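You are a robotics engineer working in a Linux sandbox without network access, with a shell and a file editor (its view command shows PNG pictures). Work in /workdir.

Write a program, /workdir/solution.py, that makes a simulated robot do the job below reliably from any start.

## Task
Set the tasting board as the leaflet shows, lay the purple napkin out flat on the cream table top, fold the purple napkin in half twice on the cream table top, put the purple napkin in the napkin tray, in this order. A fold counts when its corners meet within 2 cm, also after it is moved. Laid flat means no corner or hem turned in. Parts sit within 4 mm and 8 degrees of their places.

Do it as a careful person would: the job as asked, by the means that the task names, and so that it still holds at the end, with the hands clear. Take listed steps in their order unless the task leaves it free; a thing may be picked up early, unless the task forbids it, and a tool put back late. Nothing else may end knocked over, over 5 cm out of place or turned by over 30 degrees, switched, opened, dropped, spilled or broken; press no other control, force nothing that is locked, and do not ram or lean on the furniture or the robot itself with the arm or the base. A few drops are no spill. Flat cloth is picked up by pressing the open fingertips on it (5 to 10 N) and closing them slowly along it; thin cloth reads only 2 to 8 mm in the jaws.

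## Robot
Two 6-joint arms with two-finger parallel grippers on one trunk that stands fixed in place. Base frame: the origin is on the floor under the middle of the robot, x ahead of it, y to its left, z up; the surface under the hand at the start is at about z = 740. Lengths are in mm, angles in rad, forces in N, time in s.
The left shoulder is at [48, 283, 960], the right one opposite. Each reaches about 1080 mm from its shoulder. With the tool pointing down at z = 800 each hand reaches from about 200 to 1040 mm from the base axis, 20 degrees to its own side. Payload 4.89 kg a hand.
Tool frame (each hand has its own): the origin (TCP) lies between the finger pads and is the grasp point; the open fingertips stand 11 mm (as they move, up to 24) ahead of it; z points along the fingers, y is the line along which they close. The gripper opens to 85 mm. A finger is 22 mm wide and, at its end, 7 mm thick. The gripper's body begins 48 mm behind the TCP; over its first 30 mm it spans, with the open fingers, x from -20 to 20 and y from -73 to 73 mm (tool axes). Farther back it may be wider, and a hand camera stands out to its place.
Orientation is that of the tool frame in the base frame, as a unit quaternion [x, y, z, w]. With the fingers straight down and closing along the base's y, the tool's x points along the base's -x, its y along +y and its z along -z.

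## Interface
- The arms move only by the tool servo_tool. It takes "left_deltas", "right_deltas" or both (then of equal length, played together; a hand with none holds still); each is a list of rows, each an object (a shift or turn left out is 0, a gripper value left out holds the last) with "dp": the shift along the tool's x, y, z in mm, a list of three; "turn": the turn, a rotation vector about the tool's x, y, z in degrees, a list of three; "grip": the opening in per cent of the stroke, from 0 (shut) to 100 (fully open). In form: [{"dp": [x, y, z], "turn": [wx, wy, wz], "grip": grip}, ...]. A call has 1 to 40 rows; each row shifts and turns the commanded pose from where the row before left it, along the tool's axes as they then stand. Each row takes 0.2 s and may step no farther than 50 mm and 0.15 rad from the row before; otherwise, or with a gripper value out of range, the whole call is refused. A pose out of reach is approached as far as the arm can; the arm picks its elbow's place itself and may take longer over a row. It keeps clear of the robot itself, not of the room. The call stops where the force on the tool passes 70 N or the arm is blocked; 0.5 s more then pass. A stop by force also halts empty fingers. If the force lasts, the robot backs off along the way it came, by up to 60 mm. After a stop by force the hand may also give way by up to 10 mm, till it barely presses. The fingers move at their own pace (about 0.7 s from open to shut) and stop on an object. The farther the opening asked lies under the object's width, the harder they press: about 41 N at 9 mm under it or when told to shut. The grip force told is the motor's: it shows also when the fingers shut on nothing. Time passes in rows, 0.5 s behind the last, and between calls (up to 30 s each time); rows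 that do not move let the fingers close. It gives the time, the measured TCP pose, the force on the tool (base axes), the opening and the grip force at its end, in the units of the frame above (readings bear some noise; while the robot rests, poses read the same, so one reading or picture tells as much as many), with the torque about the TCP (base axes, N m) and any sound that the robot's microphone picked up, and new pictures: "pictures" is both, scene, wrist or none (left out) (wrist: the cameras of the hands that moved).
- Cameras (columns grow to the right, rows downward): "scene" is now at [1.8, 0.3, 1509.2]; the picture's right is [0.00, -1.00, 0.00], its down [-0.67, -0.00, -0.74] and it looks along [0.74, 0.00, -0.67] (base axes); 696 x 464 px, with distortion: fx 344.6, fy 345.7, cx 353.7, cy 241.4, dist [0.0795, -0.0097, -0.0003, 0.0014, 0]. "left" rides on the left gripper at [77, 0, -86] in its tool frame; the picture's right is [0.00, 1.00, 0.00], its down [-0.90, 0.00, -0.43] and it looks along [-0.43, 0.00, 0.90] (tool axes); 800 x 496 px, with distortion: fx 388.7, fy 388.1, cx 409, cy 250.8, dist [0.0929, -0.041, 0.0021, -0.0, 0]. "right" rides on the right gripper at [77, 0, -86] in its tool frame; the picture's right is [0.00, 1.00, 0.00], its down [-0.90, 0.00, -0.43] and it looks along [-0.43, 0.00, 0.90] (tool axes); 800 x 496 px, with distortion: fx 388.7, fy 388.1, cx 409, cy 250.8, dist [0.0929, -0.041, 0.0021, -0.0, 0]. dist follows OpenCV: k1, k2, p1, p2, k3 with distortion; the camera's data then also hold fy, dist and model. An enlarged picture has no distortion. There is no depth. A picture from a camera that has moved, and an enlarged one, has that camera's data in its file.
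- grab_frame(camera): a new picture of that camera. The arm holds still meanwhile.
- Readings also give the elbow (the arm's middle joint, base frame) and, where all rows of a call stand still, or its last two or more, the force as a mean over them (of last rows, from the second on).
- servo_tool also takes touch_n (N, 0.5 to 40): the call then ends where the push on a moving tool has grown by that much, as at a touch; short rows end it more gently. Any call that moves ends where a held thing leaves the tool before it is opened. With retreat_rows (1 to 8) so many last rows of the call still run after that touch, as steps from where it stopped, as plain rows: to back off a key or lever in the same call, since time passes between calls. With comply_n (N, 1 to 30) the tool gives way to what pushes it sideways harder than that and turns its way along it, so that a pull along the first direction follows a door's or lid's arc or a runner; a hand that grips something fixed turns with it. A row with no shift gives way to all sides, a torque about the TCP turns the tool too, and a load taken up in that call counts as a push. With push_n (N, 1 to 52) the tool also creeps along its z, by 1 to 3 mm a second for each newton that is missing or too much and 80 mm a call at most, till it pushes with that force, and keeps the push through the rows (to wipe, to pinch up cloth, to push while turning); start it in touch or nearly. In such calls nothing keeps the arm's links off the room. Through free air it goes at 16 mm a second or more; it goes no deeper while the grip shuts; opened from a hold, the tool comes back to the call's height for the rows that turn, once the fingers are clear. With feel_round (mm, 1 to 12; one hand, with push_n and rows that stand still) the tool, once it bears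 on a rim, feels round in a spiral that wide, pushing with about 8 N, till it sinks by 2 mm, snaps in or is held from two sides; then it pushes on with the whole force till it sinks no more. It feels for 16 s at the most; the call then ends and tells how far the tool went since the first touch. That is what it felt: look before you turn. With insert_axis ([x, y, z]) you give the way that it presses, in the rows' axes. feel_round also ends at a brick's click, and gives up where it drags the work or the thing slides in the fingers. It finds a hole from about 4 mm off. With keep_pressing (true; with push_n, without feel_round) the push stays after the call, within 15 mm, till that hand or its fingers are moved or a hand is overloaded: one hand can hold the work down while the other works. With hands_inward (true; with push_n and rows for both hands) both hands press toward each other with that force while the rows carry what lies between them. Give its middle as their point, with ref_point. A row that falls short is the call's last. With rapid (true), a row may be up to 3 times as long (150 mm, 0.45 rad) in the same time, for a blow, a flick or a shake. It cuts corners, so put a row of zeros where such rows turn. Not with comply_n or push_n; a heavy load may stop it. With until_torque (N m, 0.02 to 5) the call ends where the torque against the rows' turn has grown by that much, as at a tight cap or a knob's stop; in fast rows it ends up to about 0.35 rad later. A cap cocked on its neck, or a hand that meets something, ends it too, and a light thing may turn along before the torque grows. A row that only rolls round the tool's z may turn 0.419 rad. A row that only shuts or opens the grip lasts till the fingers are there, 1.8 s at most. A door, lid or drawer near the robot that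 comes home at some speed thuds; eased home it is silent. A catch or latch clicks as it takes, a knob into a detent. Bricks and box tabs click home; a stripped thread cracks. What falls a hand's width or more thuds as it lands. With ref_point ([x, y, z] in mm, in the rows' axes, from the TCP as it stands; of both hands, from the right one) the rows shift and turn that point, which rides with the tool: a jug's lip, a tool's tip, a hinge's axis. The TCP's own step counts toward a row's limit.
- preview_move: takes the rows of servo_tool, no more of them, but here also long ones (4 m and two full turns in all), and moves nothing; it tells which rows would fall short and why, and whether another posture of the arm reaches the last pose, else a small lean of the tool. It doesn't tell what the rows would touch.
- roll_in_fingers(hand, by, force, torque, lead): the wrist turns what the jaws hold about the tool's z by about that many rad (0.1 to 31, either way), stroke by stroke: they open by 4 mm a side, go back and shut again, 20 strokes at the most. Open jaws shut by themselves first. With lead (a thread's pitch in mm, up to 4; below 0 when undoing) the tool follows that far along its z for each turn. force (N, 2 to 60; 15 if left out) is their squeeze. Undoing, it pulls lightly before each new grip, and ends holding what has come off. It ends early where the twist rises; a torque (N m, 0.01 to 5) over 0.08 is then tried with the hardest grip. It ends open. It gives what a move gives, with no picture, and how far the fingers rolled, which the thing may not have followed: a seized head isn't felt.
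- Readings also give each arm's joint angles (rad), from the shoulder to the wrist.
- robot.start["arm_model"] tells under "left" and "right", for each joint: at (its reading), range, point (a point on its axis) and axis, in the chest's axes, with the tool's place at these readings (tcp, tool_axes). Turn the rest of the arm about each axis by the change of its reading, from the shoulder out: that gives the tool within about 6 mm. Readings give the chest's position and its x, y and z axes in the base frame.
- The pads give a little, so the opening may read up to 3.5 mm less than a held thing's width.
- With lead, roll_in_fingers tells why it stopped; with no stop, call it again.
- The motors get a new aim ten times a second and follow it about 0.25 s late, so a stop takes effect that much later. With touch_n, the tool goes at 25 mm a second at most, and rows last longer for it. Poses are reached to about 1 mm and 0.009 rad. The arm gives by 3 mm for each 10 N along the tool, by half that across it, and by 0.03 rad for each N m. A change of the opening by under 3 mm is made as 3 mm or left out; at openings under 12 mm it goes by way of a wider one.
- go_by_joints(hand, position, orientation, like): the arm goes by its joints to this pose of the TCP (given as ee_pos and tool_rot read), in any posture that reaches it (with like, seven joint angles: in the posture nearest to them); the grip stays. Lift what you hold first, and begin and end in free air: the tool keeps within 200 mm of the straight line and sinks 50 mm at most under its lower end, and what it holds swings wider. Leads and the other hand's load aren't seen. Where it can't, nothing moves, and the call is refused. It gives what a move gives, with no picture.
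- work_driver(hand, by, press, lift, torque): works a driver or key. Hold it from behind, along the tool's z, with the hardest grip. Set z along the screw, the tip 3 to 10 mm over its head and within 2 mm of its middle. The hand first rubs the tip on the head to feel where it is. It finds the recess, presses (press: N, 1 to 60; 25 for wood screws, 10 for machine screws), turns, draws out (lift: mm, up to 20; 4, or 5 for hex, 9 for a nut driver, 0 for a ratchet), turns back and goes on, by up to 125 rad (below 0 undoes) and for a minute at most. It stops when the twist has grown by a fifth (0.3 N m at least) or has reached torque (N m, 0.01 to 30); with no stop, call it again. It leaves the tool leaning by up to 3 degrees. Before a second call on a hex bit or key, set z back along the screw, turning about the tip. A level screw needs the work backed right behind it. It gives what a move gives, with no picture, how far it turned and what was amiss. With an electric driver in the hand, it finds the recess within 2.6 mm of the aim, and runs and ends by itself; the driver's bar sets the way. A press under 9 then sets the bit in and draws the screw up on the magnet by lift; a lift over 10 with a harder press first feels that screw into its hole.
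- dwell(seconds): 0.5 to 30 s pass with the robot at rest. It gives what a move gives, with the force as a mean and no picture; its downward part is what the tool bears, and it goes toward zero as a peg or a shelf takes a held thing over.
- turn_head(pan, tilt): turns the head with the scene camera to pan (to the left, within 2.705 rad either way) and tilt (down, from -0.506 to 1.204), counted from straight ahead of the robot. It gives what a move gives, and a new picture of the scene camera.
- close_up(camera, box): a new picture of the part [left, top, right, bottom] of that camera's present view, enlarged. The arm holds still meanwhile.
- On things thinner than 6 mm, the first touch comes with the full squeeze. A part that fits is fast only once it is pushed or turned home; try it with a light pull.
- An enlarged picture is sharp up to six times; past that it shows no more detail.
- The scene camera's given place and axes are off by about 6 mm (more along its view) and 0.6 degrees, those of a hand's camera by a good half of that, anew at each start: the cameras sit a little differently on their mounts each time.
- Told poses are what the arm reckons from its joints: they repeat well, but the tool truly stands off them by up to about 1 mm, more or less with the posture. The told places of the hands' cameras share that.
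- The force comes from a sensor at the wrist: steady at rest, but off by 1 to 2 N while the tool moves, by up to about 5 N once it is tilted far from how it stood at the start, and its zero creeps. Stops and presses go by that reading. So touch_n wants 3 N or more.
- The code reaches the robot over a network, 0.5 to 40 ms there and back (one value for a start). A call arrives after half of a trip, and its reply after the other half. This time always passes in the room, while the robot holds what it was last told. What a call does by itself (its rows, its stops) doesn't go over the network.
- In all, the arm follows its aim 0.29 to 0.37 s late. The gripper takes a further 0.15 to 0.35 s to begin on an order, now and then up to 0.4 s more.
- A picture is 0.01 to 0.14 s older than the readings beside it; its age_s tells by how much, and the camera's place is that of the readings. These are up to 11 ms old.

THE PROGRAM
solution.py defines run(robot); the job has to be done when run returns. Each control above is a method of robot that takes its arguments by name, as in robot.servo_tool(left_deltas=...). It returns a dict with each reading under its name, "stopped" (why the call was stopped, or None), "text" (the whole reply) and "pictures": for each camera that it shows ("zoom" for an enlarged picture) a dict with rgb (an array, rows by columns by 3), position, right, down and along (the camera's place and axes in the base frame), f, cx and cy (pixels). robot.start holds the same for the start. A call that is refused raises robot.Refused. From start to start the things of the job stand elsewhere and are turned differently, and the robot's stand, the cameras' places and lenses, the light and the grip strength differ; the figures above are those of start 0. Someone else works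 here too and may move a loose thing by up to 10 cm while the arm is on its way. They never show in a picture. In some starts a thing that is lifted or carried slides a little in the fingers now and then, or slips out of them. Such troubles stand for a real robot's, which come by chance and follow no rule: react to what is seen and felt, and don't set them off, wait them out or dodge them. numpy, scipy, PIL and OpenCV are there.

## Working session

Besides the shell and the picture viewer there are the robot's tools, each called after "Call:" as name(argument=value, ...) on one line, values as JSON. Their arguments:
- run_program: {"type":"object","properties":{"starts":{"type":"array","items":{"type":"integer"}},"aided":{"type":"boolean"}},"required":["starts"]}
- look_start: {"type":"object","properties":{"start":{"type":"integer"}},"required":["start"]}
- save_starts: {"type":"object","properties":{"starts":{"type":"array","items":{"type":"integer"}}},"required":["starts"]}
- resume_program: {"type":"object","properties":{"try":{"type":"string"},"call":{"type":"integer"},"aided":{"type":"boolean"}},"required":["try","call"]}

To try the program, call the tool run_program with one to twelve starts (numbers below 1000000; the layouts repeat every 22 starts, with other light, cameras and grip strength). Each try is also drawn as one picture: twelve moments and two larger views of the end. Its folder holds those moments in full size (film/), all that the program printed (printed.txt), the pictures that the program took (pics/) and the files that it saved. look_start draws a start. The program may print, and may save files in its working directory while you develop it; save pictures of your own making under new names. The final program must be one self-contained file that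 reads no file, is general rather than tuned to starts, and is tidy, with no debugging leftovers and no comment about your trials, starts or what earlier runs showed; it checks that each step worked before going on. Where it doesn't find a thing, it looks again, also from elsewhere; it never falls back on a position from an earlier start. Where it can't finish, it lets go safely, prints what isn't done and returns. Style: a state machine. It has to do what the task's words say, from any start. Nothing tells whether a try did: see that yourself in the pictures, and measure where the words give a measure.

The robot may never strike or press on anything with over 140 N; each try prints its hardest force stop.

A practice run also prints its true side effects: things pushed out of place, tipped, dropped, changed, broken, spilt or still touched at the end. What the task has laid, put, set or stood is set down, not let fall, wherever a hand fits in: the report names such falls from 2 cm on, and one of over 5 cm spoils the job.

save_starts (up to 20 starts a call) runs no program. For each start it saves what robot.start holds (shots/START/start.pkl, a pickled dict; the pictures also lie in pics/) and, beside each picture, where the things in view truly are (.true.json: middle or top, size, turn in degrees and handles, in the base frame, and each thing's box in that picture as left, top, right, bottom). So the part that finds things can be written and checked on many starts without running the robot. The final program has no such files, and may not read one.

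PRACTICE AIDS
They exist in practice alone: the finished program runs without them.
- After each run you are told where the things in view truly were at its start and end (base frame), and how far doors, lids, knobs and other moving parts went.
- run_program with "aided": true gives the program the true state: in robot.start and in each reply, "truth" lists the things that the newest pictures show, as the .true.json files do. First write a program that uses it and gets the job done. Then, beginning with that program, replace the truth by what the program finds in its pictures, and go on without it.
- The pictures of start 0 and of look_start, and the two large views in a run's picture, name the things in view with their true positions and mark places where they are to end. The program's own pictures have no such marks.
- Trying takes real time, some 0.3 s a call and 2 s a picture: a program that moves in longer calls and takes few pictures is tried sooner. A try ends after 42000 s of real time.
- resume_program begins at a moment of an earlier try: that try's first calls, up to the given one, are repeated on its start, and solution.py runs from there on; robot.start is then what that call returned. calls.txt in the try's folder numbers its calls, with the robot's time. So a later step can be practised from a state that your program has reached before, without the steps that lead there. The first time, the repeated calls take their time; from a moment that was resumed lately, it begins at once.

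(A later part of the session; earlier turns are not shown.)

```bash
cd /workdir; ls; ls dev; ls runs | tail -30; cat dev/base1.py; cat dev/cl9.py
```

```text
__pycache__
dev
pics
runs
shots
solution.py
start0
base0.py
base1.py
cl1.py
cl2.py
cl3.py
cl4.py
cl5.py
cl6.py
cl7.py
cl8.py
cl9.py
geo.py
layouts.py
room.py
sheet.py
014_start105
014_start127
014_start149
014_start17
014_start171
014_start193
014_start215
014_start39
014_start61
014_start83
015_start105
015_start127
015_start149
015_start17
015_start171
015_start193
015_start215
015_start39
015_start61
015_start83
016_start105
016_start127
016_start149
016_start17
016_start171
016_start193
016_start215
016_start39
016_start61
016_start83
import time
import numpy as np, cv2
from scipy.spatial.transform import Rotation as Rot
DOWN = Rot.from_quat([0,1,0,0])
SH={'left':np.array([60,420.]),'right':np.array([60,-420.])}
T0=time.time()
LOG=open('log.txt','w')
def log(*a): print(*a,file=LOG,flush=True)
log('begin',time.strftime('%H:%M:%S'))
def unit(v): v=np.asarray(v,float); return v/np.linalg.norm(v)
def az(v): return np.degrees(np.arctan2(v[1],v[0]))
def wrap(a,m=360): return (a+m/2)%m-m/2
def down(yaw=0.0,tilt=0.0,toward=None):
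    t=np.radians(yaw if toward is None else toward)
    return Rot.from_rotvec(np.radians(tilt)*np.array([np.sin(t),-np.cos(t),0]))*Rot.from_euler('z',yaw,degrees=True)*DOWN
def need_tilt(h,p):
    d=np.linalg.norm(np.asarray(p)[:2]-SH[h])
    for t in range(0,60):
        a=np.radians(t)
        if np.hypot(d-242*np.sin(a)-100*np.cos(a),p[2]+242*np.cos(a)-100*np.sin(a)-960)<805: break
    return t
def reach(h,p,yaw): return down(yaw,need_tilt(h,p),az(np.asarray(p)[:2]-SH[h]))
class Bot:
    def __init__(s,robot):
        s.r=robot; s.last=robot.start; s.cmd={h:s.pose(h) for h in SH}
    def pose(s,h): return np.array(s.last[h+'_ee_pos']),Rot.from_quat(s.last[h+'_tool_rot'])
    def call(s,rows,**kw):
        s.last=s.r.servo_tool(**{h+'_deltas':r for h,r in rows.items()},**kw)
        L=s.last
        log('t %.1f w %.0f'%(L['time_s'],time.time()-T0),*['%s %s F%s w%.1f g%.0f'%(h[0],L[h+'_ee_pos'],L[h+'_force'],L[h+'_grip_width'],L[h+'_grasp_force']) for h in rows],(L['stopped'] or '')[:50],[l[:120] for l in L['text'].split('\n') if 'reach' in l or 'clear' in l or 'short' in l] or '')
        return L
    def go(s,paths,step=48,grip=None,**kw):
        """paths: hand -> list of (p,R)"""
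        rows={h:[] for h in paths}
        for k in range(len(next(iter(paths.values())))):
            n=1; tg={}
            for h in paths:
                p0,R0=s.cmd[h]; p1,R1=paths[h][k]; p1=np.array(p1,float); R1=R0 if R1 is None else R1
                rv=(R0.inv()*R1).as_rotvec(); tg[h]=(p1,R1,rv)
                n=max(n,int(np.ceil(max(np.linalg.norm(p1-p0)/step,np.linalg.norm(rv)/0.145))))
            for h in paths:
                p0,R0=s.cmd[h]; p1,R1,rv=tg[h]
                for i in range(n):
                    row={'dp':(R0*Rot.from_rotvec(rv*i/n)).inv().apply((p1-p0)/n).tolist(),'turn':np.degrees(rv/n).tolist()}
                    if grip is not None: row['grip']=grip/0.85
                    rows[h].append(row)
                s.cmd[h]=(p1,R1)
        N=len(next(iter(rows.values())))
        for i in range(0,N,40):
            k=dict(kw)
            if i+40<N: k.pop('pictures',None)
            s.call({h:r[i:i+40] for h,r in rows.items()},**k)
        for h in paths:
            p,R=s.pose(h)
            if np.linalg.norm(p-s.cmd[h][0])>3 or (R.inv()*s.cmd[h][1]).magnitude()>0.03: s.cmd[h]=(p,R)
        return s.last
    def move(s,h,p,R=None,**kw): return s.go({h:[(p,R)]},**kw)
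    def truth(s,name):
        for t in s.last.get('truth',[]):
            if t['name']==name: return t
    def nap(s,tag=''):
        t=s.truth('purple napkin'); log('   NAP',tag,t and (t['own_corners'],t['lies_open'],t['top_z'])); return t and np.array(t['own_corners'])
    def pinch(s,spots,op=34,push=7,n=6,zc=741):
        """spots: hand -> (xy, yaw)"""
        paths={}
        for h,(xy,yaw) in spots.items():
            R=reach(h,[xy[0],xy[1],830],yaw); a=R.apply([0,0,1]); tip=np.array([xy[0],xy[1],zc])
            paths[h]=[(tip-24*a+[0,0,75],R),(tip-24*a+[0,0,8],R)]
        s.go(paths,grip=op)
        n=s.n; push=s.push
        s.call({h:[{}]*4+[{'dp':[0.02*(-1)**i,0,0],'grip':op/.85*(1-(i+1)/n)} for i in range(n)]+[{'dp':[0.02*(-1)**i,0,0]} for i in range(4)] for h in spots},push_n=push,pictures='wrist')
        for h in spots:
            p,R=s.pose(h); s.cmd[h]=(p+s.cmd[h][1].apply([0,0,4]),s.cmd[h][1])
        s.go({h:[(s.cmd[h][0]+[0,0,8],None),(s.cmd[h][0]+[0,0,30],None)] for h in spots},step=8)
        return {h:s.last[h+'_grip_width']>0.4 for h in spots}
    def release(s,hands,op=40,up=70):
        s.call({h:[{'dp':[0,0,-.1],'grip':op/.85*(i+1)/3} for i in range(3)]+[{}] for h in hands})
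        s.go({h:[(s.cmd[h][0]+[0,0,20],None),(s.cmd[h][0]+[0,0,up],None)] for h in hands},step=25)
PARK={'left':([560,380,1000],down(0)),'right':([560,-380,1000],down(0))}
SG={'left':1,'right':-1}
X=np.array([1.,0]); Y=np.array([0,1.])
def look(b,xy,tag):
    b.go({'right':[PARK['right']],'left':[([xy[0]-50,xy[1]+40,1020],down(0))]},grip=85,pictures='wrist')
    return b.nap(tag)
def cyaw(d,pref): return pref+wrap(az(d)+90-pref,180)
def tipat(xy,z,R): return (np.array([xy[0],xy[1],z])-24*R.apply([0,0,1]),R)
def P(h,xy,z,yaw): return tipat(xy,z,reach(h,[xy[0],xy[1],z+24],yaw))
def rot2(v,a): a=np.radians(a); return np.array([v[0]*np.cos(a)-v[1]*np.sin(a),v[0]*np.sin(a)+v[1]*np.cos(a)])
def tip(b,h): p,R=b.pose(h); return p+24*R.apply([0,0,1])
def I(a): return np.round(a).astype(int).tolist()
def zoom(b,h,p,half=45):
    pic=b.last['pictures'].get(h) or b.r.grab_frame(camera=h)['pictures'][h]
    v=np.asarray(p)-pic['position']; z=v@pic['along']; u=pic['cx']+pic['f']*(v@pic['right'])/z; w=pic['cy']+pic['f']*(v@pic['down'])/z; r=half*pic['f']/z
    H,W=pic['rgb'].shape[:2]
    try: b.r.close_up(camera=h,box=[int(max(0,u-r*1.5)),int(max(0,w-r)),int(min(W,u+r*1.5)),int(min(H,w+r))])
    except Exception as e: log('zoom',e)

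def pinch(b,spots,V,lift=25):
    paths={}; rows={}; yaws={}; push=V['push']; steps=V['steps']
    for h,s in spots.items():
        yaws[h]=cyaw(s['n'],s['pref']); R=down(yaws[h],s['tl'],az(s['n'])); op=s['op']
        paths[h]=[tipat(s['c'],800,R),tipat(s['c'],747-max(0,op-45)*.15,R)]
        seq=list(np.linspace(op,13,steps+1))+[0]
        sh=[0]+[s.get('k',0)*(w0-w1) for w0,w1 in zip(seq,seq[1:])]; seq=seq[1:]+[0]
        rows[h]=[{'grip':op/.85}]*2+[{'dp':(R.inv().apply([*(s['n']*(q+.02)),0])*[1,1,0]).tolist(),'grip':w1/.85} for q,w1 in zip(sh,seq)]+[{'dp':[0.02*(-1)**i,0,0]} for i in range(3)]
    b.call({h:[{'grip':s['op']/.85}] for h,s in spots.items()})
    b.go(paths)
    b.call(rows,push_n=push)
    if b.last['stopped']: b.call({h:[{'dp':[0.02*(-1)**i,0,0],'grip':0} for i in range(5)] for h in spots},push_n=push)
    for h in spots:
        p,R=b.pose(h); b.cmd[h]=(p+b.cmd[h][1].apply([0,0,.3*push]),b.cmd[h][1])
    st=[h for h in spots if b.last[h+'_grip_width']>7]
    if st:
        log('STALL',st); b.go({h:[tipat(tip(b,h),742,b.cmd[h][1])] for h in st},grip=15); b.call({h:[{'grip':0}] for h in st})
    b.go({h:[tipat(tip(b,h),745,b.cmd[h][1]),tipat(tip(b,h),741+lift,b.cmd[h][1])] for h in spots},step=10,pictures='wrist'); b.nap('pinched')
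    return yaws,{h:b.last[h+'_grip_width'] for h in spots}

def release(b,ns,mode,op=34):
    rows={}
    for h,n in ns.items():
        R=b.cmd[h][1]; q=(R.inv().apply([*(-n*(op/8 if mode in(1,2) else .02)),0])*[1,1,0]).tolist()
        rows[h]=[{}]*(2 if mode>=2 else 0)+[{'dp':[.02,0,0],'grip':14/.85}]+[{'dp':q,'grip':min(op,14+7*(i+1))/.85} for i in range(4)]+[{}]
    b.call(rows,**({'push_n':4} if mode>=2 else {}))
    for h in ns: b.cmd[h]=(b.pose(h)[0],b.cmd[h][1])
    b.go({h:[(b.cmd[h][0]+[0,0,15],None),(b.cmd[h][0]+[0,0,70],None)] for h in ns},step=20,pictures='wrist'); b.nap('released')
def put_back(b,ns):
    b.go({h:[tipat(tip(b,h),746,b.cmd[h][1])] for h in ns}); release(b,ns,0)
def edge(c,n,pref,a,tl=1.2,k=.5): return dict(c=c[:2]+n*(a-8)/2,n=n,pref=pref,op=a+8,tl=tl,k=k)
def stack(C,n,pref,a,tl):
    m=C[:,:2].mean(0); al=(C[:,:2]-m)@n
    return edge(m+n*al.min(),n,pref,min(a+np.ptp(al),60),tl)
def stretch(b,yaw,z,most):
    t={h:tip(b,h)[:2] for h in SH}; u=unit(t['left']-t['right']); m=(t['left']+t['right'])/2
    b.go({h:[P(h,m+SG[h]*u*most/2,z,yaw[h])] for h in SH},step=3,touch_n=3)
    w=np.linalg.norm(tip(b,'left')-tip(b,'right'))/2; log('STRETCH',round(2*w)); return w-3
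def rel(b,C,h,i,d): v=C[i]-tip(b,h); return I([v[:2]@d,v[:2]@rot2(d,90),v[2]])
def lay(b,my,V):
    yaw={}; ns={}
    for h,i in(('right',2),('left',3)):
        for k in range(4):
            C=b.nap(); d=unit(np.array(b.truth('purple napkin')['centre'][:2])-C[i,:2])
            y,w=pinch(b,{h:edge(C[i],d,az(d)-SG[h]*90,32)},V); e=rel(b,b.nap(),h,i,d); log('FIRST',h,k,w[h],e)
            if 7>w[h]>1.2 and np.linalg.norm(e)<30: yaw[h]=y[h]+wrap(-SG[h]*45-az(d)); ns[h]=rot2(X,-SG[h]*45); break
            put_back(b,{h:d})
        else: return False
    b.go({h:[(b.cmd[h][0]+[0,0,70],None),P(h,[780,my+SG[h]*115],1040,yaw[h]),P(h,[880,my+SG[h]*115],1040,yaw[h])] for h in SH},step=35)
    w=stretch(b,yaw,1040,280)
    b.go({h:[P(h,[975,my+SG[h]*w],1035,yaw[h])] for h in SH},step=12); b.r.dwell(seconds=1.5); b.call({h:[{}] for h in SH},pictures='scene'); b.nap('hung')
    b.go({h:[P(h,[x,my+SG[h]*w],z,yaw[h]) for x,z in [(975,1020),(875,985),(685,810),(645,775),(640,746),(622,745)]] for h in SH},step=20,pictures='wrist'); b.nap('laid')
    log('AIM flat',*[I(tip(b,h)) for h in SH]); release(b,ns,V['rel'])
    return True
def vlay(b,yaw,ns,d0,d,mid,w,pairs,V,tag,z1):
    turn=wrap(az(d)-az(d0)); t={h:tip(b,h)[:2] for h in SH}; m=(t['left']+t['right'])/2; u0=unit(t['left']-t['right']); w0=np.linalg.norm(t['left']-t['right'])/2
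    u=rot2(d,90); u=u*np.sign(u@rot2(u0,turn)); tu=wrap(az(u)-az(u0))
    b.go({h:[P(h,m-d0*60+SG[h]*u0*w0,840,yaw[h]),P(h,m-d0*110+SG[h]*u0*w0,1035,yaw[h])] for h in SH},step=30)
    w=stretch(b,yaw,1035,w); m=m-d0*110
    b.go({h:[P(h,m+(mid+d*120-m)*f+SG[h]*rot2(u0,tu*f)*w,1035,yaw[h]+turn*f) for f in np.linspace(0,1,7)] for h in SH},step=20)
    yaw={h:yaw[h]+turn for h in SH}; ns={h:rot2(ns[h],turn) for h in SH}
    b.r.dwell(seconds=1.5); b.call({h:[{}] for h in SH},pictures='scene'); b.nap(tag+' hung')
    b.go({h:[P(h,mid+d*s+SG[h]*u*w,z,yaw[h]) for s,z in [(120,1022),(20,985),(-125,868),(-90,864)]] for h in SH},step=20,pictures='wrist'); C=b.nap(tag+' back')
    for stage in range(2):
        aim={h:C[pairs[h],:2].mean(0)-d*(16 if len(pairs)==2 else 26) for h in pairs}
        if len(aim)==1: c=aim['right']+u*(14+w)
        else: c=(aim['left']+aim['right'])/2; u=unit(aim['left']-aim['right'])
        way=[(-85,848),(-35,800)] if stage==0 else [(-6,772),(-6,z1+1),(0,z1)]
        b.go({h:[P(h,c+d*s+SG[h]*u*w,z,yaw[h]) for s,z in way] for h in SH},step=15,pictures='wrist'); C=b.nap(tag+' over')
    log('AIM',tag,*[I(tip(b,h)) for h in SH])
    release(b,ns,V['rel'])
def slide(b,moves,push):
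    """moves: hand -> (xy, shift, yaw)"""
    b.call({h:[{'grip':0}] for h in moves})
    b.go({h:[P(h,c,800,y),P(h,c,750,y)] for h,(c,e,y) in moves.items()})
    b.call({h:[{}]*2+[{'dp':(b.cmd[h][1].inv().apply([*(e/4),0])*[1,1,0]).tolist()}]*4+[{}] for h,(c,e,y) in moves.items()},push_n=push)
    for h in moves: b.cmd[h]=(b.pose(h)[0],b.cmd[h][1])
    b.go({h:[(b.cmd[h][0]+[0,0,12],None),(b.cmd[h][0]+[0,0,70],None)] for h in moves},step=20,pictures='wrist')
def errs(C,pairs): return [round(float(np.linalg.norm(C[i,:2]-C[j,:2]))) for i,j in pairs]
def run(robot):
    b=Bot(robot)
    T={263.6:'26 0 12 3 0',339.2:'26 2 12 3 1',291.4:'26 0 16 3 1',347.2:'26 3 16 6 0',275.3:'32 0 12 6 0',287.9:'32 2 16 3 0',340.2:'32 0 16 6 1',324.9:'32 3 12 6 1',350.2:'22 0 16 3 0',360.0:'22 2 16 6 1'}
    t=T.get(round(robot.start['pictures']['scene']['f'],1),'28 0 14 4 0').split(); V=dict(a=int(t[0]),rel=int(t[1]),push=int(t[2]),steps=4,sl=int(t[3]),stow=int(t[4])); log('VAR',t); print(*t,end=': ')
    my=45
    if not lay(b,my,V): return
    C=look(b,[760,my],'flat'); op=b.truth('purple napkin')['lies_open']; e=errs(C,((0,1),(1,2),(2,3),(3,0))); print('flat',op,e,end=' ')
    if op<.88: return
    for k in range(3):
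        C=b.nap(); ns={'left':unit((C[2]-C[0])[:2]),'right':unit((C[3]-C[1])[:2])}
        yaw,w=pinch(b,{'left':edge(C[0],ns['left'],-45,V['a']+3*k),'right':edge(C[1],ns['right'],45,V['a']+3*k)},V)
        C=b.nap(); log('P1',w,rel(b,C,'left',0,ns['left']),rel(b,C,'right',1,ns['right']))
        if min(w.values())>1.2 and max(w.values())<7: break
        put_back(b,ns)
    else: return
    vlay(b,yaw,ns,X,-Y,np.array([752.,my+10]),282,{'left':[3],'right':[2]},V,'fold1',747)
    C=look(b,[740,my],'fold1'); print('f1',I(C[0]-C[3]),I(C[1]-C[2]),end=' ')
    if max(errs(C,((0,3),(1,2))))>45: return
    for k in range(2):
        C=b.nap(); mv={h:(C[i,:2]+n*28,(C[j]-C[i])[:2],y) for h,i,j,n,y in(('left',0,3,unit(Y-X),-90),('right',1,2,unit(X+Y),45)) if errs(C,[(i,j)])[0]>4}
        if not mv: break
        if 'left' not in mv: b.go({'left':[PARK['left']]})
        slide(b,mv,V['sl']); C1=b.nap('slid'); log('SLIDE',{h:I(m[1]) for h,m in mv.items()},I(C1-C))
    C=look(b,[740,my],'fixed'); print('fx',I(C[0]-C[3]),I(C[1]-C[2]),end=' '); zoom(b,'left',C[1])
    for k in range(3):
        C=b.nap(); n=unit((C[0]+C[3]-C[1]-C[2])[:2]); u=rot2(n,90); dg=unit(n+u); ns={'right':dg,'left':n}
        yaw,w=pinch(b,{'right':stack(C[1:3],dg,135,V['a']+4,1.8),'left':edge(C[1:3,:2].mean(0)+u*128,n,-90,V['a']+2,1.8)},V)
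        C=b.nap(); log('P2',w,rel(b,C,'right',1,dg),rel(b,C,'right',2,dg))
        if min(w.values())>1.2 and max(w.values())<7 and C[1:3,2].min()>752: break
        put_back(b,ns)
    else: return
    vlay(b,yaw,ns,-n,-X,np.array([750.,my]),125,{'right':[0,3]},V,'fold2',750)
    C=look(b,[740,my],'fold2'); print('f2',I(C-C.mean(0)),end=' ')
    zoom(b,'left',C.mean(0))
    if np.ptp(C[:,:2],axis=0).max()>50: return
    tc=np.array([768.,345]); h='left'; L=185; dg=unit(X+Y)
    if V['stow']==0: n=dg; sp=stack(C,n,-45,34,2.5)
    else: n=-dg; sp=edge(C[:,:2].mean(0)+dg*203,n,-45,46,2.5)
    d=rot2(-n,8)
    yaw,w=pinch(b,{h:sp},V); C=b.nap(); log('P4',w,[rel(b,C,h,i,n) for i in range(4)])
    if w[h]<1.2: return
    y=yaw[h]+8
    b.go({h:[P(h,tip(b,h)[:2]+n*90,740+L+50,yaw[h]),P(h,tc-d*115,740+L+50,y)]},step=15); b.r.dwell(seconds=1); b.call({h:[{}]},pictures='scene'); b.nap('stow hung')
    b.go({h:[P(h,tc+d*s,z,y) for s,z in[(-115,745+L+10),(-70,745+L-18),(55,795),(85,754)]]},step=15,pictures='wrist'); b.nap('stow held')
    release(b,{h:-d},0,30)
    C=look(b,tc,'stow'); print('st',I(C-C.mean(0))); zoom(b,'left',C.mean(0))
    log('end',time.strftime('%H:%M:%S'))
```

```bash
cd /workdir; cat dev/geo.py; cat dev/layouts.py; cat dev/sheet.py; cat shots/0/pics/000_scene.true.json | head -150
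```

```text
import numpy as np, cv2, json
class Cam:
    def __init__(s,d,rgb=None):
        s.p=np.array(d['position'],float); s.R=np.array([d['right'],d['down'],d['along']],float)
        s.K=np.array([[d['f'],0,d['cx']],[0,d.get('fy',d['f']),d['cy']],[0,0,1.]]); s.dist=np.array(d.get('dist',np.zeros(5)),float); s.rgb=d.get('rgb',rgb)
    def px(s,P):
        P=np.asarray(P,float); q=(P.reshape(-1,3)-s.p)@s.R.T
        x,y=q[:,0]/q[:,2],q[:,1]/q[:,2]; k1,k2,p1,p2,k3=s.dist; r2=x*x+y*y; g=1+k1*r2+k2*r2**2+k3*r2**3
        u=x*g+2*p1*x*y+p2*(r2+2*x*x); v=y*g+p1*(r2+2*y*y)+2*p2*x*y
        return np.stack([u*s.K[0,0]+s.K[0,2],v*s.K[1,1]+s.K[1,2]],-1).reshape(P.shape[:-1]+(2,))
    def at(s,uv,z):
        n=cv2.undistortPoints(np.array(uv,float).reshape(-1,1,2),s.K,s.dist).reshape(-1,2)
        d=np.c_[n,np.ones(len(n))]@s.R
        return s.p+d*((z-s.p[2])/d[:,2])[:,None]
def load(path):
    return Cam(json.load(open(path+'.json')),cv2.imread(path+'.png')[:,:,::-1].copy())
def ortho(c,centre,yaw,w,h,z,res=0.25):
    a=np.radians(yaw); ex=np.array([np.cos(a),np.sin(a)]); ey=np.array([-ex[1],ex[0]])
    u,v=np.meshgrid(np.arange(-w/2,w/2,res),np.arange(h/2,-h/2,-res))
    P=np.dstack([centre[0]+u*ex[0]+v*ey[0],centre[1]+u*ex[1]+v*ey[1],np.full(u.shape,z)])
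    m=c.px(P).astype(np.float32)
    return cv2.remap(c.rgb,m[...,0],m[...,1],cv2.INTER_CUBIC)
import json,numpy as np,cv2
def truth(i):
    out=[]
    for c in('scene','left','right'):
        for t in json.load(open(f'/workdir/shots/{i}/pics/000_{c}.true.json'))['things']:
            t={k:v for k,v in t.items() if k!='box'}
            if t not in out: out.append(t)
    return out
def rect(c,s,yaw):
    a=np.radians(yaw); ex=np.array([np.cos(a),np.sin(a)]); ey=np.array([-ex[1],ex[0]])
    return np.array([np.array(c[:2])+ex*u*s[0]/2+ey*v*s[1]/2 for u,v in((1,1),(1,-1),(-1,-1),(-1,1))])
if __name__=='__main__':
    ims=[]
    for i in range(20):
        im=np.full((200,480,3),255,np.uint8); P=lambda p:np.int32(np.round(np.stack([(800-np.asarray(p)[...,1])*0.3,(1180-np.asarray(p)[...,0])*0.3],-1)))
        for t in truth(i):
            if t['name']=='tasting cup': cv2.circle(im,tuple(P(t['centre']).tolist()),7,(0,0,255),-1)
            elif 'corners' in t:
                cv2.polylines(im,[P(t['corners'])],True,(160,0,160),1)
            else: cv2.polylines(im,[P(rect(t.get('centre',t.get('top')),t['size'],t['yaw']))],True,(0,0,0),1)
        for s in(420,-420):
            cv2.circle(im,tuple(P([60,s]).tolist()),int(905*.3),(0,180,0),1); cv2.circle(im,tuple(P([60,s]).tolist()),int(1045*.3),(255,180,0),1)
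        cv2.putText(im,str(i),(2,20),0,.7,(0,0,0),2); ims.append(im)
    cv2.imwrite('/workdir/pics/a.png',np.vstack([np.hstack(ims[i:i+4]) for i in range(0,20,4)]))
import sys,glob,cv2,numpy as np,os
# sheet.py out cols width files...
out,cols,w=sys.argv[1],int(sys.argv[2]),int(sys.argv[3])
ims=[]
for f in sys.argv[4:]:
    im=cv2.imread(f); h=int(w*0.64)
    s=min(w/im.shape[1],h/im.shape[0]); im=cv2.resize(im,None,fx=s,fy=s,interpolation=cv2.INTER_AREA)
    c=np.zeros((h,w,3),np.uint8); c[:im.shape[0],:im.shape[1]]=im[:h,:w]
    cv2.putText(c,os.path.basename(f)[:-4],(3,14),0,0.5,(0,0,0),3); cv2.putText(c,os.path.basename(f)[:-4],(3,14),0,0.5,(0,255,255),1)
    ims.append(c)
while len(ims)%cols: ims.append(ims[0]*0)
cv2.imwrite(out,np.vstack([np.hstack(ims[i:i+cols]) for i in range(0,len(ims),cols)]))
{"time_s": 0.0, "things": [{"name": "tasting board", "centre": [964.0, 82.0, 751.0], "size": [300.0, 90.0, 22.0], "yaw": -86.0, "tilt": 0, "foot_top_z": [740.0, 762.0], "box": [289, 211, 376, 234]}, {"name": "tasting cup", "centre": [692.0, -174.0, 759.0], "size": [48.0, 48.0, 38.0], "yaw": 87.0, "tilt": 0, "foot_top_z": [740.0, 778.0], "box": [406, 268, 424, 288]}, {"name": "name sign", "centre": [779.0, -337.0, 778.0], "size": [40.0, 5.0, 60.0], "yaw": -91.0, "tilt": 0, "foot_top_z": [748.0, 808.0], "box": [457, 246, 475, 260]}, {"name": "tasting cup", "centre": [911.0, -376.0, 759.0], "size": [48.0, 48.0, 38.0], "yaw": 99.0, "tilt": 0, "foot_top_z": [740.0, 778.0], "box": [460, 223, 475, 239]}, {"name": "name sign", "centre": [778.0, -397.0, 778.0], "size": [40.0, 5.0, 60.0], "yaw": -91.0, "tilt": 0, "foot_top_z": [748.0, 808.0], "box": [476, 246, 495, 260]}, {"name": "tasting cup", "centre": [782.0, -113.0, 759.0], "size": [48.0, 48.0, 38.0], "yaw": -113.0, "tilt": 0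, "foot_top_z": [740.0, 778.0], "box": [384, 247, 400, 266]}, {"name": "name sign", "centre": [781.0, -217.0, 778.0], "size": [40.0, 5.0, 60.0], "yaw": -91.0, "tilt": 0, "foot_top_z": [748.0, 808.0], "box": [418, 245, 434, 259]}, {"name": "tasting cup", "centre": [672.0, -400.0, 759.0], "size": [48.0, 48.0, 38.0], "yaw": -98.0, "tilt": 0, "foot_top_z": [740.0, 778.0], "box": [485, 274, 507, 295]}, {"name": "name sign", "centre": [780.0, -277.0, 778.0], "size": [40.0, 5.0, 60.0], "yaw": -91.0, "tilt": 0, "foot_top_z": [748.0, 808.0], "box": [437, 245, 454, 259]}, {"name": "purple napkin", "centre": [735.0, 0.0, 759.0], "corners": [[776.0, -88.0, 757.0], [820.0, 37.0, 741.0], [683.0, 93.0, 741.0], [618.0, -38.0, 741.0]], "top_z": 805.0, "own_corners": [[830.0, 10.0, 741.0], [753.0, -41.0, 741.0], [618.0, -38.0, 741.0], [683.0, 93.0, 741.0]], "lies_open": 0.25, "box": [324, 249, 384, 302]}, {"name": "cream table top", "top": [860.0, 0.0, 740.0], "size": [1320.0, 560.0], "yaw": -90.0}, {"name": "napkin tray", "top": [733.0, 373.0, 745.0], "size": [200.0, 200.0], "yaw": -105.0}, {"name": "napkin tray", "centre": [733.0, 373.0, 750.0], "size": [210.0, 210.0, 20.0], "yaw": -105.0, "tilt": 0, "foot_top_z": [740.0, 760.0], "box": [179, 239, 279, 305]}, {"name": "sign holder", "centre": [780.0, -307.0, 748.0], "size": [240.0, 50.0, 16.0], "yaw": -91.0, "tilt": 0, "foot_top_z": [740.0, 756.0], "box": [414, 254, 495, 269]}]}
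```

View /workdir/start0/pics/000_scene.png

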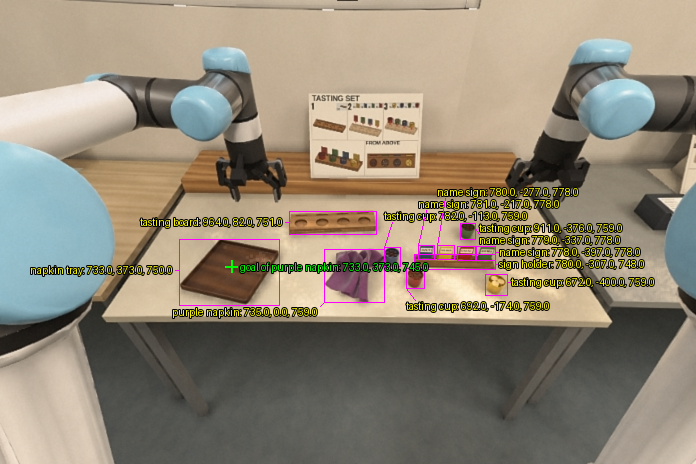

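```bash
cd /workdir; for s in 39 127; do echo == $s; grep -E "NAP|AIM|STRETCH|SLIDE|P1|P2|P4|VAR" runs/016_start$s/log.txt | sed 's/\.0//g' | cut -c1-170; done
```

```text
== 39
VAR ['26', '2', '12', '3', '1']
   NAP  ([[836, 75, 741], [828, -16, 741], [683, -28, 742], [718, 160, 741]], 0.35, 802)
   NAP pinched ([[836, 75, 741], [828, -16, 741], [698, 1, 765], [718, 161, 741]], 0.33, 800)
   NAP  ([[836, 75, 741], [828, -16, 741], [698, 1, 765], [718, 161, 741]], 0.33, 800)
   NAP  ([[836, 75, 741], [828, -16, 741], [698, 1, 765], [718, 161, 741]], 0.33, 800)
   NAP pinched ([[836, 75, 741], [829, -16, 741], [698, 1, 765], [721, 128, 763]], 0.31, 800)
   NAP  ([[836, 75, 741], [829, -16, 741], [698, 1, 765], [721, 128, 763]], 0.31, 800)
STRETCH 279
   NAP hung ([[1015, 186, 768], [970, -86, 777], [973, -90, 1036], [973, 179, 1033]], 0.16, 1046)
   NAP laid ([[881, 198, 741], [878, -90, 741], [622, -89, 746], [621, 179, 744]], 0.94, 758)
AIM flat [623, 181, 745] [624, -91, 745]
   NAP released ([[879, 195, 741], [875, -91, 741], [592, -102, 749], [594, 189, 741]], 0.97, 750)
   NAP flat ([[879, 195, 741], [875, -91, 741], [592, -102, 749], [594, 189, 741]], 0.97, 750)
   NAP  ([[879, 195, 741], [875, -91, 741], [592, -102, 749], [594, 189, 741]], 0.97, 750)
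   NAP pinched ([[875, 191, 741], [857, -73, 762], [598, -99, 749], [598, 190, 741]], 0.95, 769)
   NAP  ([[875, 191, 741], [857, -73, 762], [598, -99, 749], [598, 190, 741]], 0.95, 769)
P1 {'left': 0.4, 'right': 1.6} [-19, 1, -22] [0, -2, 0]
   NAP released ([[875, 191, 741], [869, -84, 741], [598, -99, 749], [598, 190, 741]], 0.96, 749)
   NAP  ([[875, 191, 741], [869, -84, 741], [598, -99, 749], [598, 190, 741]], 0.96, 749)
   NAP pinched ([[855, 170, 760], [849, -64, 765], [601, -97, 749], [603, 192, 741]], 0.93, 776)
   NAP  ([[855, 170, 760], [849, -64, 765], [601, -97, 749], [603, 192, 741]], 0.93, 776)
P1 {'left': 1.6, 'right': 2} [0, 0, -2] [-1, 1, 3]
STRETCH 259
   NAP fold1 hung ([[878, -67, 1034], [624, -65, 1039], [614, -36, 768], [906, -50, 783]], 0.16, 1050)
   NAP fold1 back ([[879, 143, 863], [624, 145, 868], [617, -2, 746], [906, 8, 751]], 0.55, 879)
   NAP fold1 over ([[888, 57, 798], [634, 50, 804], [617, 0, 746], [907, 6, 751]], 0.5, 815)
   NAP fold1 over ([[888, 20, 745], [635, 17, 751], [613, -2, 743], [907, 2, 750]], 0.52, 762)
AIM fold1 [889, 21, 747] [636, 16, 748]
   NAP released ([[910, 1, 749], [631, -6, 743], [611, -12, 741], [905, -2, 750]], 0.5, 753)
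   NAP fold1 ([[910, 1, 749], [631, -6, 743], [611, -12, 741], [905, -2, 750]], 0.5, 753)
   NAP  ([[910, 1, 749], [631, -6, 743], [611, -12, 741], [905, -2, 750]], 0.5, 753)
   NAP slid ([[908, -1, 747], [629, -6, 743], [610, -13, 741], [903, -5, 749]], 0.5, 753)
SLIDE {'left': [-5, -3], 'right': [-20, -6]} [[-2, -2, -2], [-2, 0, 0], [-1, -1, 0], [-2, -3, -1]]
   NAP  ([[908, -1, 747], [629, -6, 743], [610, -13, 741], [903, -5, 749]], 0.5, 753)
   NAP slid ([[906, -4, 747], [628, -6, 743], [610, -13, 741], [900, -8, 749]], 0.5, 752)
SLIDE {'left': [-5, -4], 'right': [-19, -7]} [[-2, -3, 0], [-1, 0, 0], [0, 0, 0], [-3, -3, 0]]
   NAP fixed ([[906, -4, 747], [628, -6, 743], [610, -13, 741], [900, -8, 749]], 0.5, 752)
   NAP  ([[906, -4, 747], [628, -6, 743], [610, -13, 741], [900, -8, 749]], 0.5, 752)
   NAP pinched ([[904, -6, 747], [645, 18, 788], [642, 21, 766], [899, -10, 749]], 0.47, 795)
   NAP  ([[904, -6, 747], [645, 18, 788], [642, 21, 766], [899, -10, 749]], 0.47, 795)
P2 {'right': 2.4, 'left': 0} [-1, 1, 23] [-1, 5, 1]
   NAP released ([[904, -7, 747], [623, -2, 744], [612, -1, 741], [899, -10, 749]], 0.5, 756)
   NAP  ([[904, -7, 747], [623, -2, 744], [612, -1, 741], [899, -10, 749]], 0.5, 756)
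   NAP pinched ([[904, -7, 747], [646, 17, 779], [643, 21, 767], [899, -11, 749]], 0.46, 786)
   NAP  ([[904, -7, 747], [646, 17, 779], [643, 21, 767], [899, -11, 749]], 0.46, 786)
P2 {'right': 2, 'left': 4} [-1, -5, 15] [0, 0, 3]
STRETCH 111
   NAP fold2 hung ([[661, -66, 788], [633, -11, 1051], [629, -8, 1039], [659, -40, 775]], 08, 1058)
   NAP fold2 back ([[738, -74, 745], [843, -11, 880], [840, -8, 868], [718, -28, 741]], 0.28, 887)
   NAP fold2 over ([[725, -74, 745], [791, -42, 816], [788, -38, 804], [716, -26, 741]], 0.3, 823)
   NAP fold2 over ([[723, -73, 743], [749, -41, 766], [745, -37, 754], [713, -27, 741]], 0.27, 773)
AIM fold2 [747, 71, 749] [745, -37, 750]
   NAP released ([[723, -74, 743], [728, -58, 744], [724, -61, 742], [712, -28, 741]], 0.28, 759)
   NAP fold2 ([[723, -74, 743], [728, -58, 744], [724, -61, 742], [712, -28, 741]], 0.28, 759)
   NAP pinched ([[722, -72, 743], [727, -56, 744], [723, -58, 742], [713, -25, 741]], 0.26, 773)
   NAP  ([[722, -72, 743], [727, -56, 744], [723, -58, 742], [713, -25, 741]], 0.26, 773)
P4 {'left': 2.4} [[168, 12, -20], [153, 4, -19], [158, 3, -21], [141, -27, -22]]
   NAP stow hung ([[743, 220, 789], [702, 267, 815], [699, 284, 804], [735, 255, 794]], 0.12, 986)
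   NAP stow held ([[795, 238, 767], [725, 295, 746], [709, 302, 746], [761, 265, 746]], 0.3, 787)
   NAP released ([[796, 238, 768], [725, 295, 746], [708, 300, 746], [761, 265, 746]], 0.31, 778)
   NAP stow ([[796, 238, 768], [725, 295, 746], [708, 300, 746], [761, 265, 746]], 0.31, 778)
== 127
VAR ['32', '2', '16', '3', '0']
   NAP  ([[836, 75, 741], [828, -16, 741], [683, -28, 742], [718, 160, 741]], 0.35, 802)
   NAP pinched ([[836, 75, 741], [828, -16, 741], [697, 0, 764], [718, 160, 741]], 0.33, 800)
   NAP  ([[836, 75, 741], [828, -16, 741], [697, 0, 764], [718, 160, 741]], 0.33, 800)
   NAP  ([[836, 75, 741], [828, -16, 741], [697, 0, 764], [718, 160, 741]], 0.33, 800)
   NAP pinched ([[836, 75, 741], [829, -16, 741], [697, 0, 764], [721, 128, 763]], 0.31, 799)
   NAP  ([[836, 75, 741], [829, -16, 741], [697, 0, 764], [721, 128, 763]], 0.31, 799)
STRETCH 279
   NAP hung ([[1015, 187, 769], [957, -84, 771], [972, -90, 1036], [974, 179, 1034]], 0.15, 1046)
   NAP laid ([[880, 201, 741], [876, -88, 741], [621, -90, 746], [621, 180, 745]], 0.93, 758)
AIM flat [623, 182, 745] [623, -91, 745]
   NAP released ([[878, 198, 741], [872, -89, 741], [588, -97, 751], [595, 192, 741]], 0.97, 751)
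   NAP flat ([[878, 198, 741], [872, -89, 741], [588, -97, 751], [595, 192, 741]], 0.97, 751)
   NAP  ([[878, 198, 741], [872, -89, 741], [588, -97, 751], [595, 192, 741]], 0.97, 751)
   NAP pinched ([[855, 175, 760], [850, -66, 761], [593, -96, 751], [598, 195, 741]], 0.94, 771)
   NAP  ([[855, 175, 760], [850, -66, 761], [593, -96, 751], [598, 195, 741]], 0.94, 771)
P1 {'left': 1.7, 'right': 1.7} [0, -1, -1] [0, -1, -1]
STRETCH 265
   NAP fold1 hung ([[883, -64, 1035], [622, -66, 1034], [591, -54, 771], [884, -61, 760]], 0.13, 1045)
   NAP fold1 back ([[882, 146, 864], [622, 144, 862], [589, -5, 743], [880, -18, 753]], 0.59, 875)
   NAP fold1 over ([[865, 35, 800], [604, 45, 798], [588, -11, 744], [879, -14, 753]], 0.49, 811)
   NAP fold1 over ([[865, 3, 747], [604, 4, 745], [591, -14, 741], [881, -17, 756]], 0.5, 758)
AIM fold1 [864, 3, 748] [605, 5, 746]
   NAP released ([[877, -24, 745], [603, -2, 742], [589, -18, 744], [884, -28, 744]], 0.52, 752)
   NAP fold1 ([[877, -24, 745], [603, -2, 742], [589, -18, 744], [884, -28, 744]], 0.52, 752)
   NAP  ([[877, -24, 745], [603, -2, 742], [589, -18, 744], [884, -28, 744]], 0.52, 752)
   NAP slid ([[880, -26, 744], [596, -17, 743], [586, -27, 744], [882, -29, 743]], 0.53, 750)
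SLIDE {'left': [7, -4], 'right': [-14, -16]} [[3, -2, -1], [-7, -15, 1], [-3, -9, 0], [-2, -1, -1]]
   NAP  ([[880, -26, 744], [596, -17, 743], [586, -27, 744], [882, -29, 743]], 0.53, 750)
   NAP slid ([[877, -27, 744], [593, -21, 743], [582, -32, 743], [879, -30, 743]], 0.51, 750)
SLIDE {'right': [-10, -10]} [[-3, -1, 0], [-3, -4, 0], [-4, -5, -1], [-3, -1, 0]]
   NAP fixed ([[877, -27, 744], [593, -21, 743], [582, -32, 743], [879, -30, 743]], 0.51, 750)
   NAP  ([[877, -27, 744], [593, -21, 743], [582, -32, 743], [879, -30, 743]], 0.51, 750)
   NAP pinched ([[873, -28, 744], [617, 3, 785], [618, 3, 764], [875, -30, 743]], 0.46, 792)
   NAP  ([[873, -28, 744], [617, 3, 785], [618, 3, 764], [875, -30, 743]], 0.46, 792)
P2 {'right': 2.3, 'left': 4.4} [-1, 0, 22] [-1, 0, 1]
STRETCH 107
   NAP fold2 hung ([[674, -62, 791], [630, -6, 1056], [630, -5, 1036], [668, -31, 775]], 08, 1064)
   NAP fold2 back ([[738, -68, 747], [840, -7, 884], [840, -6, 864], [713, -23, 740]], 0.28, 893)
   NAP fold2 over ([[727, -68, 747], [786, -33, 820], [786, -32, 800], [712, -22, 741]], 0.28, 829)
   NAP fold2 over ([[724, -67, 747], [744, -32, 770], [744, -32, 750], [710, -22, 741]], 0.27, 778)
AIM fold2 [746, 71, 750] [745, -31, 749]
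   NAP released ([[719, -73, 743], [719, -54, 744], [715, -57, 741], [705, -26, 741]], 0.28, 758)
   NAP fold2 ([[719, -73, 743], [719, -54, 744], [715, -57, 741], [705, -26, 741]], 0.28, 758)
   NAP pinched ([[756, -30, 771], [749, -23, 767], [749, -22, 763], [724, -1, 774]], 0.23, 791)
   NAP  ([[756, -30, 771], [749, -23, 767], [749, -22, 763], [724, -1, 774]], 0.23, 791)
P4 {'left': 3.6} [[-1, -13, 9], [-1, -3, 5], [-1, -3, 1], [-3, 30, 12]]
   NAP stow hung ([[847, 428, 984], [839, 434, 980], [839, 434, 976], [810, 451, 986]], 0.13, 1003)
   NAP stow held ([[727, 268, 762], [719, 274, 759], [718, 274, 754], [690, 291, 765]], 0.23, 782)
   NAP released ([[708, 240, 747], [704, 251, 747], [697, 255, 746], [683, 273, 753]], 0.25, 766)
   NAP stow ([[708, 240, 747], [704, 251, 747], [697, 255, 746], [683, 273, 753]], 0.25, 766)
```

```bash
cd /workdir; grep -E "^t |begin|end" runs/016_start127/log.txt | awk '{print $1,$2,$3,$4}' | tr '\n' ';' | cut -c1-3000; echo; ls runs/016_start127/pics | tail -30; ls runs | head -30 | tr '\n' ' '
```

```text
begin 09:55:06  ;t 1.7 w 3;t 6.6 w 15;t 9.9 w 41;t 11.3 w 57;t 12.8 w 70;t 18.1 w 116;t 21.4 w 154;t 22.8 w 172;t 26.2 w 205;t 28.6 w 229;t 31.0 w 252;t 33.9 w 280;t 39.6 w 347;t 42.3 w 375;t 43.8 w 385;t 47.9 w 398;t 49.6 w 403;t 52.6 w 413;t 55.9 w 451;t 57.4 w 471;t 60.3 w 503;t 62.4 w 522;t 66.8 w 567;t 69.7 w 591;t 74.2 w 636;t 76.9 w 666;t 78.8 w 688;t 81.5 w 711;t 83.0 w 719;t 87.1 w 729;t 89.0 w 732;t 92.3 w 742;t 94.3 w 755;t 95.8 w 768;t 99.6 w 776;t 100.5 w 779;t 101.8 w 782;t 103.8 w 794;t 105.3 w 803;t 108.7 w 812;t 111.1 w 818;t 115.7 w 829;t 120.0 w 882;t 121.5 w 905;t 124.4 w 953;t 125.8 w 974;t 127.9 w 1011;t 130.8 w 1078;t 135.3 w 1161;t 137.6 w 1198;t 139.5 w 1231;t 142.2 w 1294;t 143.7 w 1318;t 148.0 w 1335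;t 149.3 w 1341;t 151.6 w 1348;t 154.8 w 1411;t 156.3 w 1448;t 165.0 w 1627;t 166.3 w 1648;t 168.7 w 1693;t 173.9 w 1782;t 176.2 w 1814;t 178.4 w 1832;t 180.1 w 1841;end 10:25:49  ;

073_right.json
073_right.png
074_left.json
074_left.png
074_right.json
074_right.png
077_left.json
077_left.png
077_right.json
077_right.png
078_left.json
078_left.png
078_right.json
078_right.png
080_zoom.json
080_zoom.png
084_left.json
084_left.png
090_scene.json
090_scene.png
091_left.json
091_left.png
093_left.json
093_left.png
095_left.json
095_left.png
095_right.json
095_right.png
096_zoom.json
096_zoom.png
002_start0 003_start0 004_start0 005_start1 005_start10 005_start14 005_start17 006_start17 006_start18 006_start5 007_start105 007_start127 007_start17 007_start39 007_start61 007_start83 008_start105 008_start127 008_start149 008_start17 008_start171 008_start193 008_start215 008_start39 008_start61 008_start83 009_start127 010_start215 011_start105 011_start127 
```

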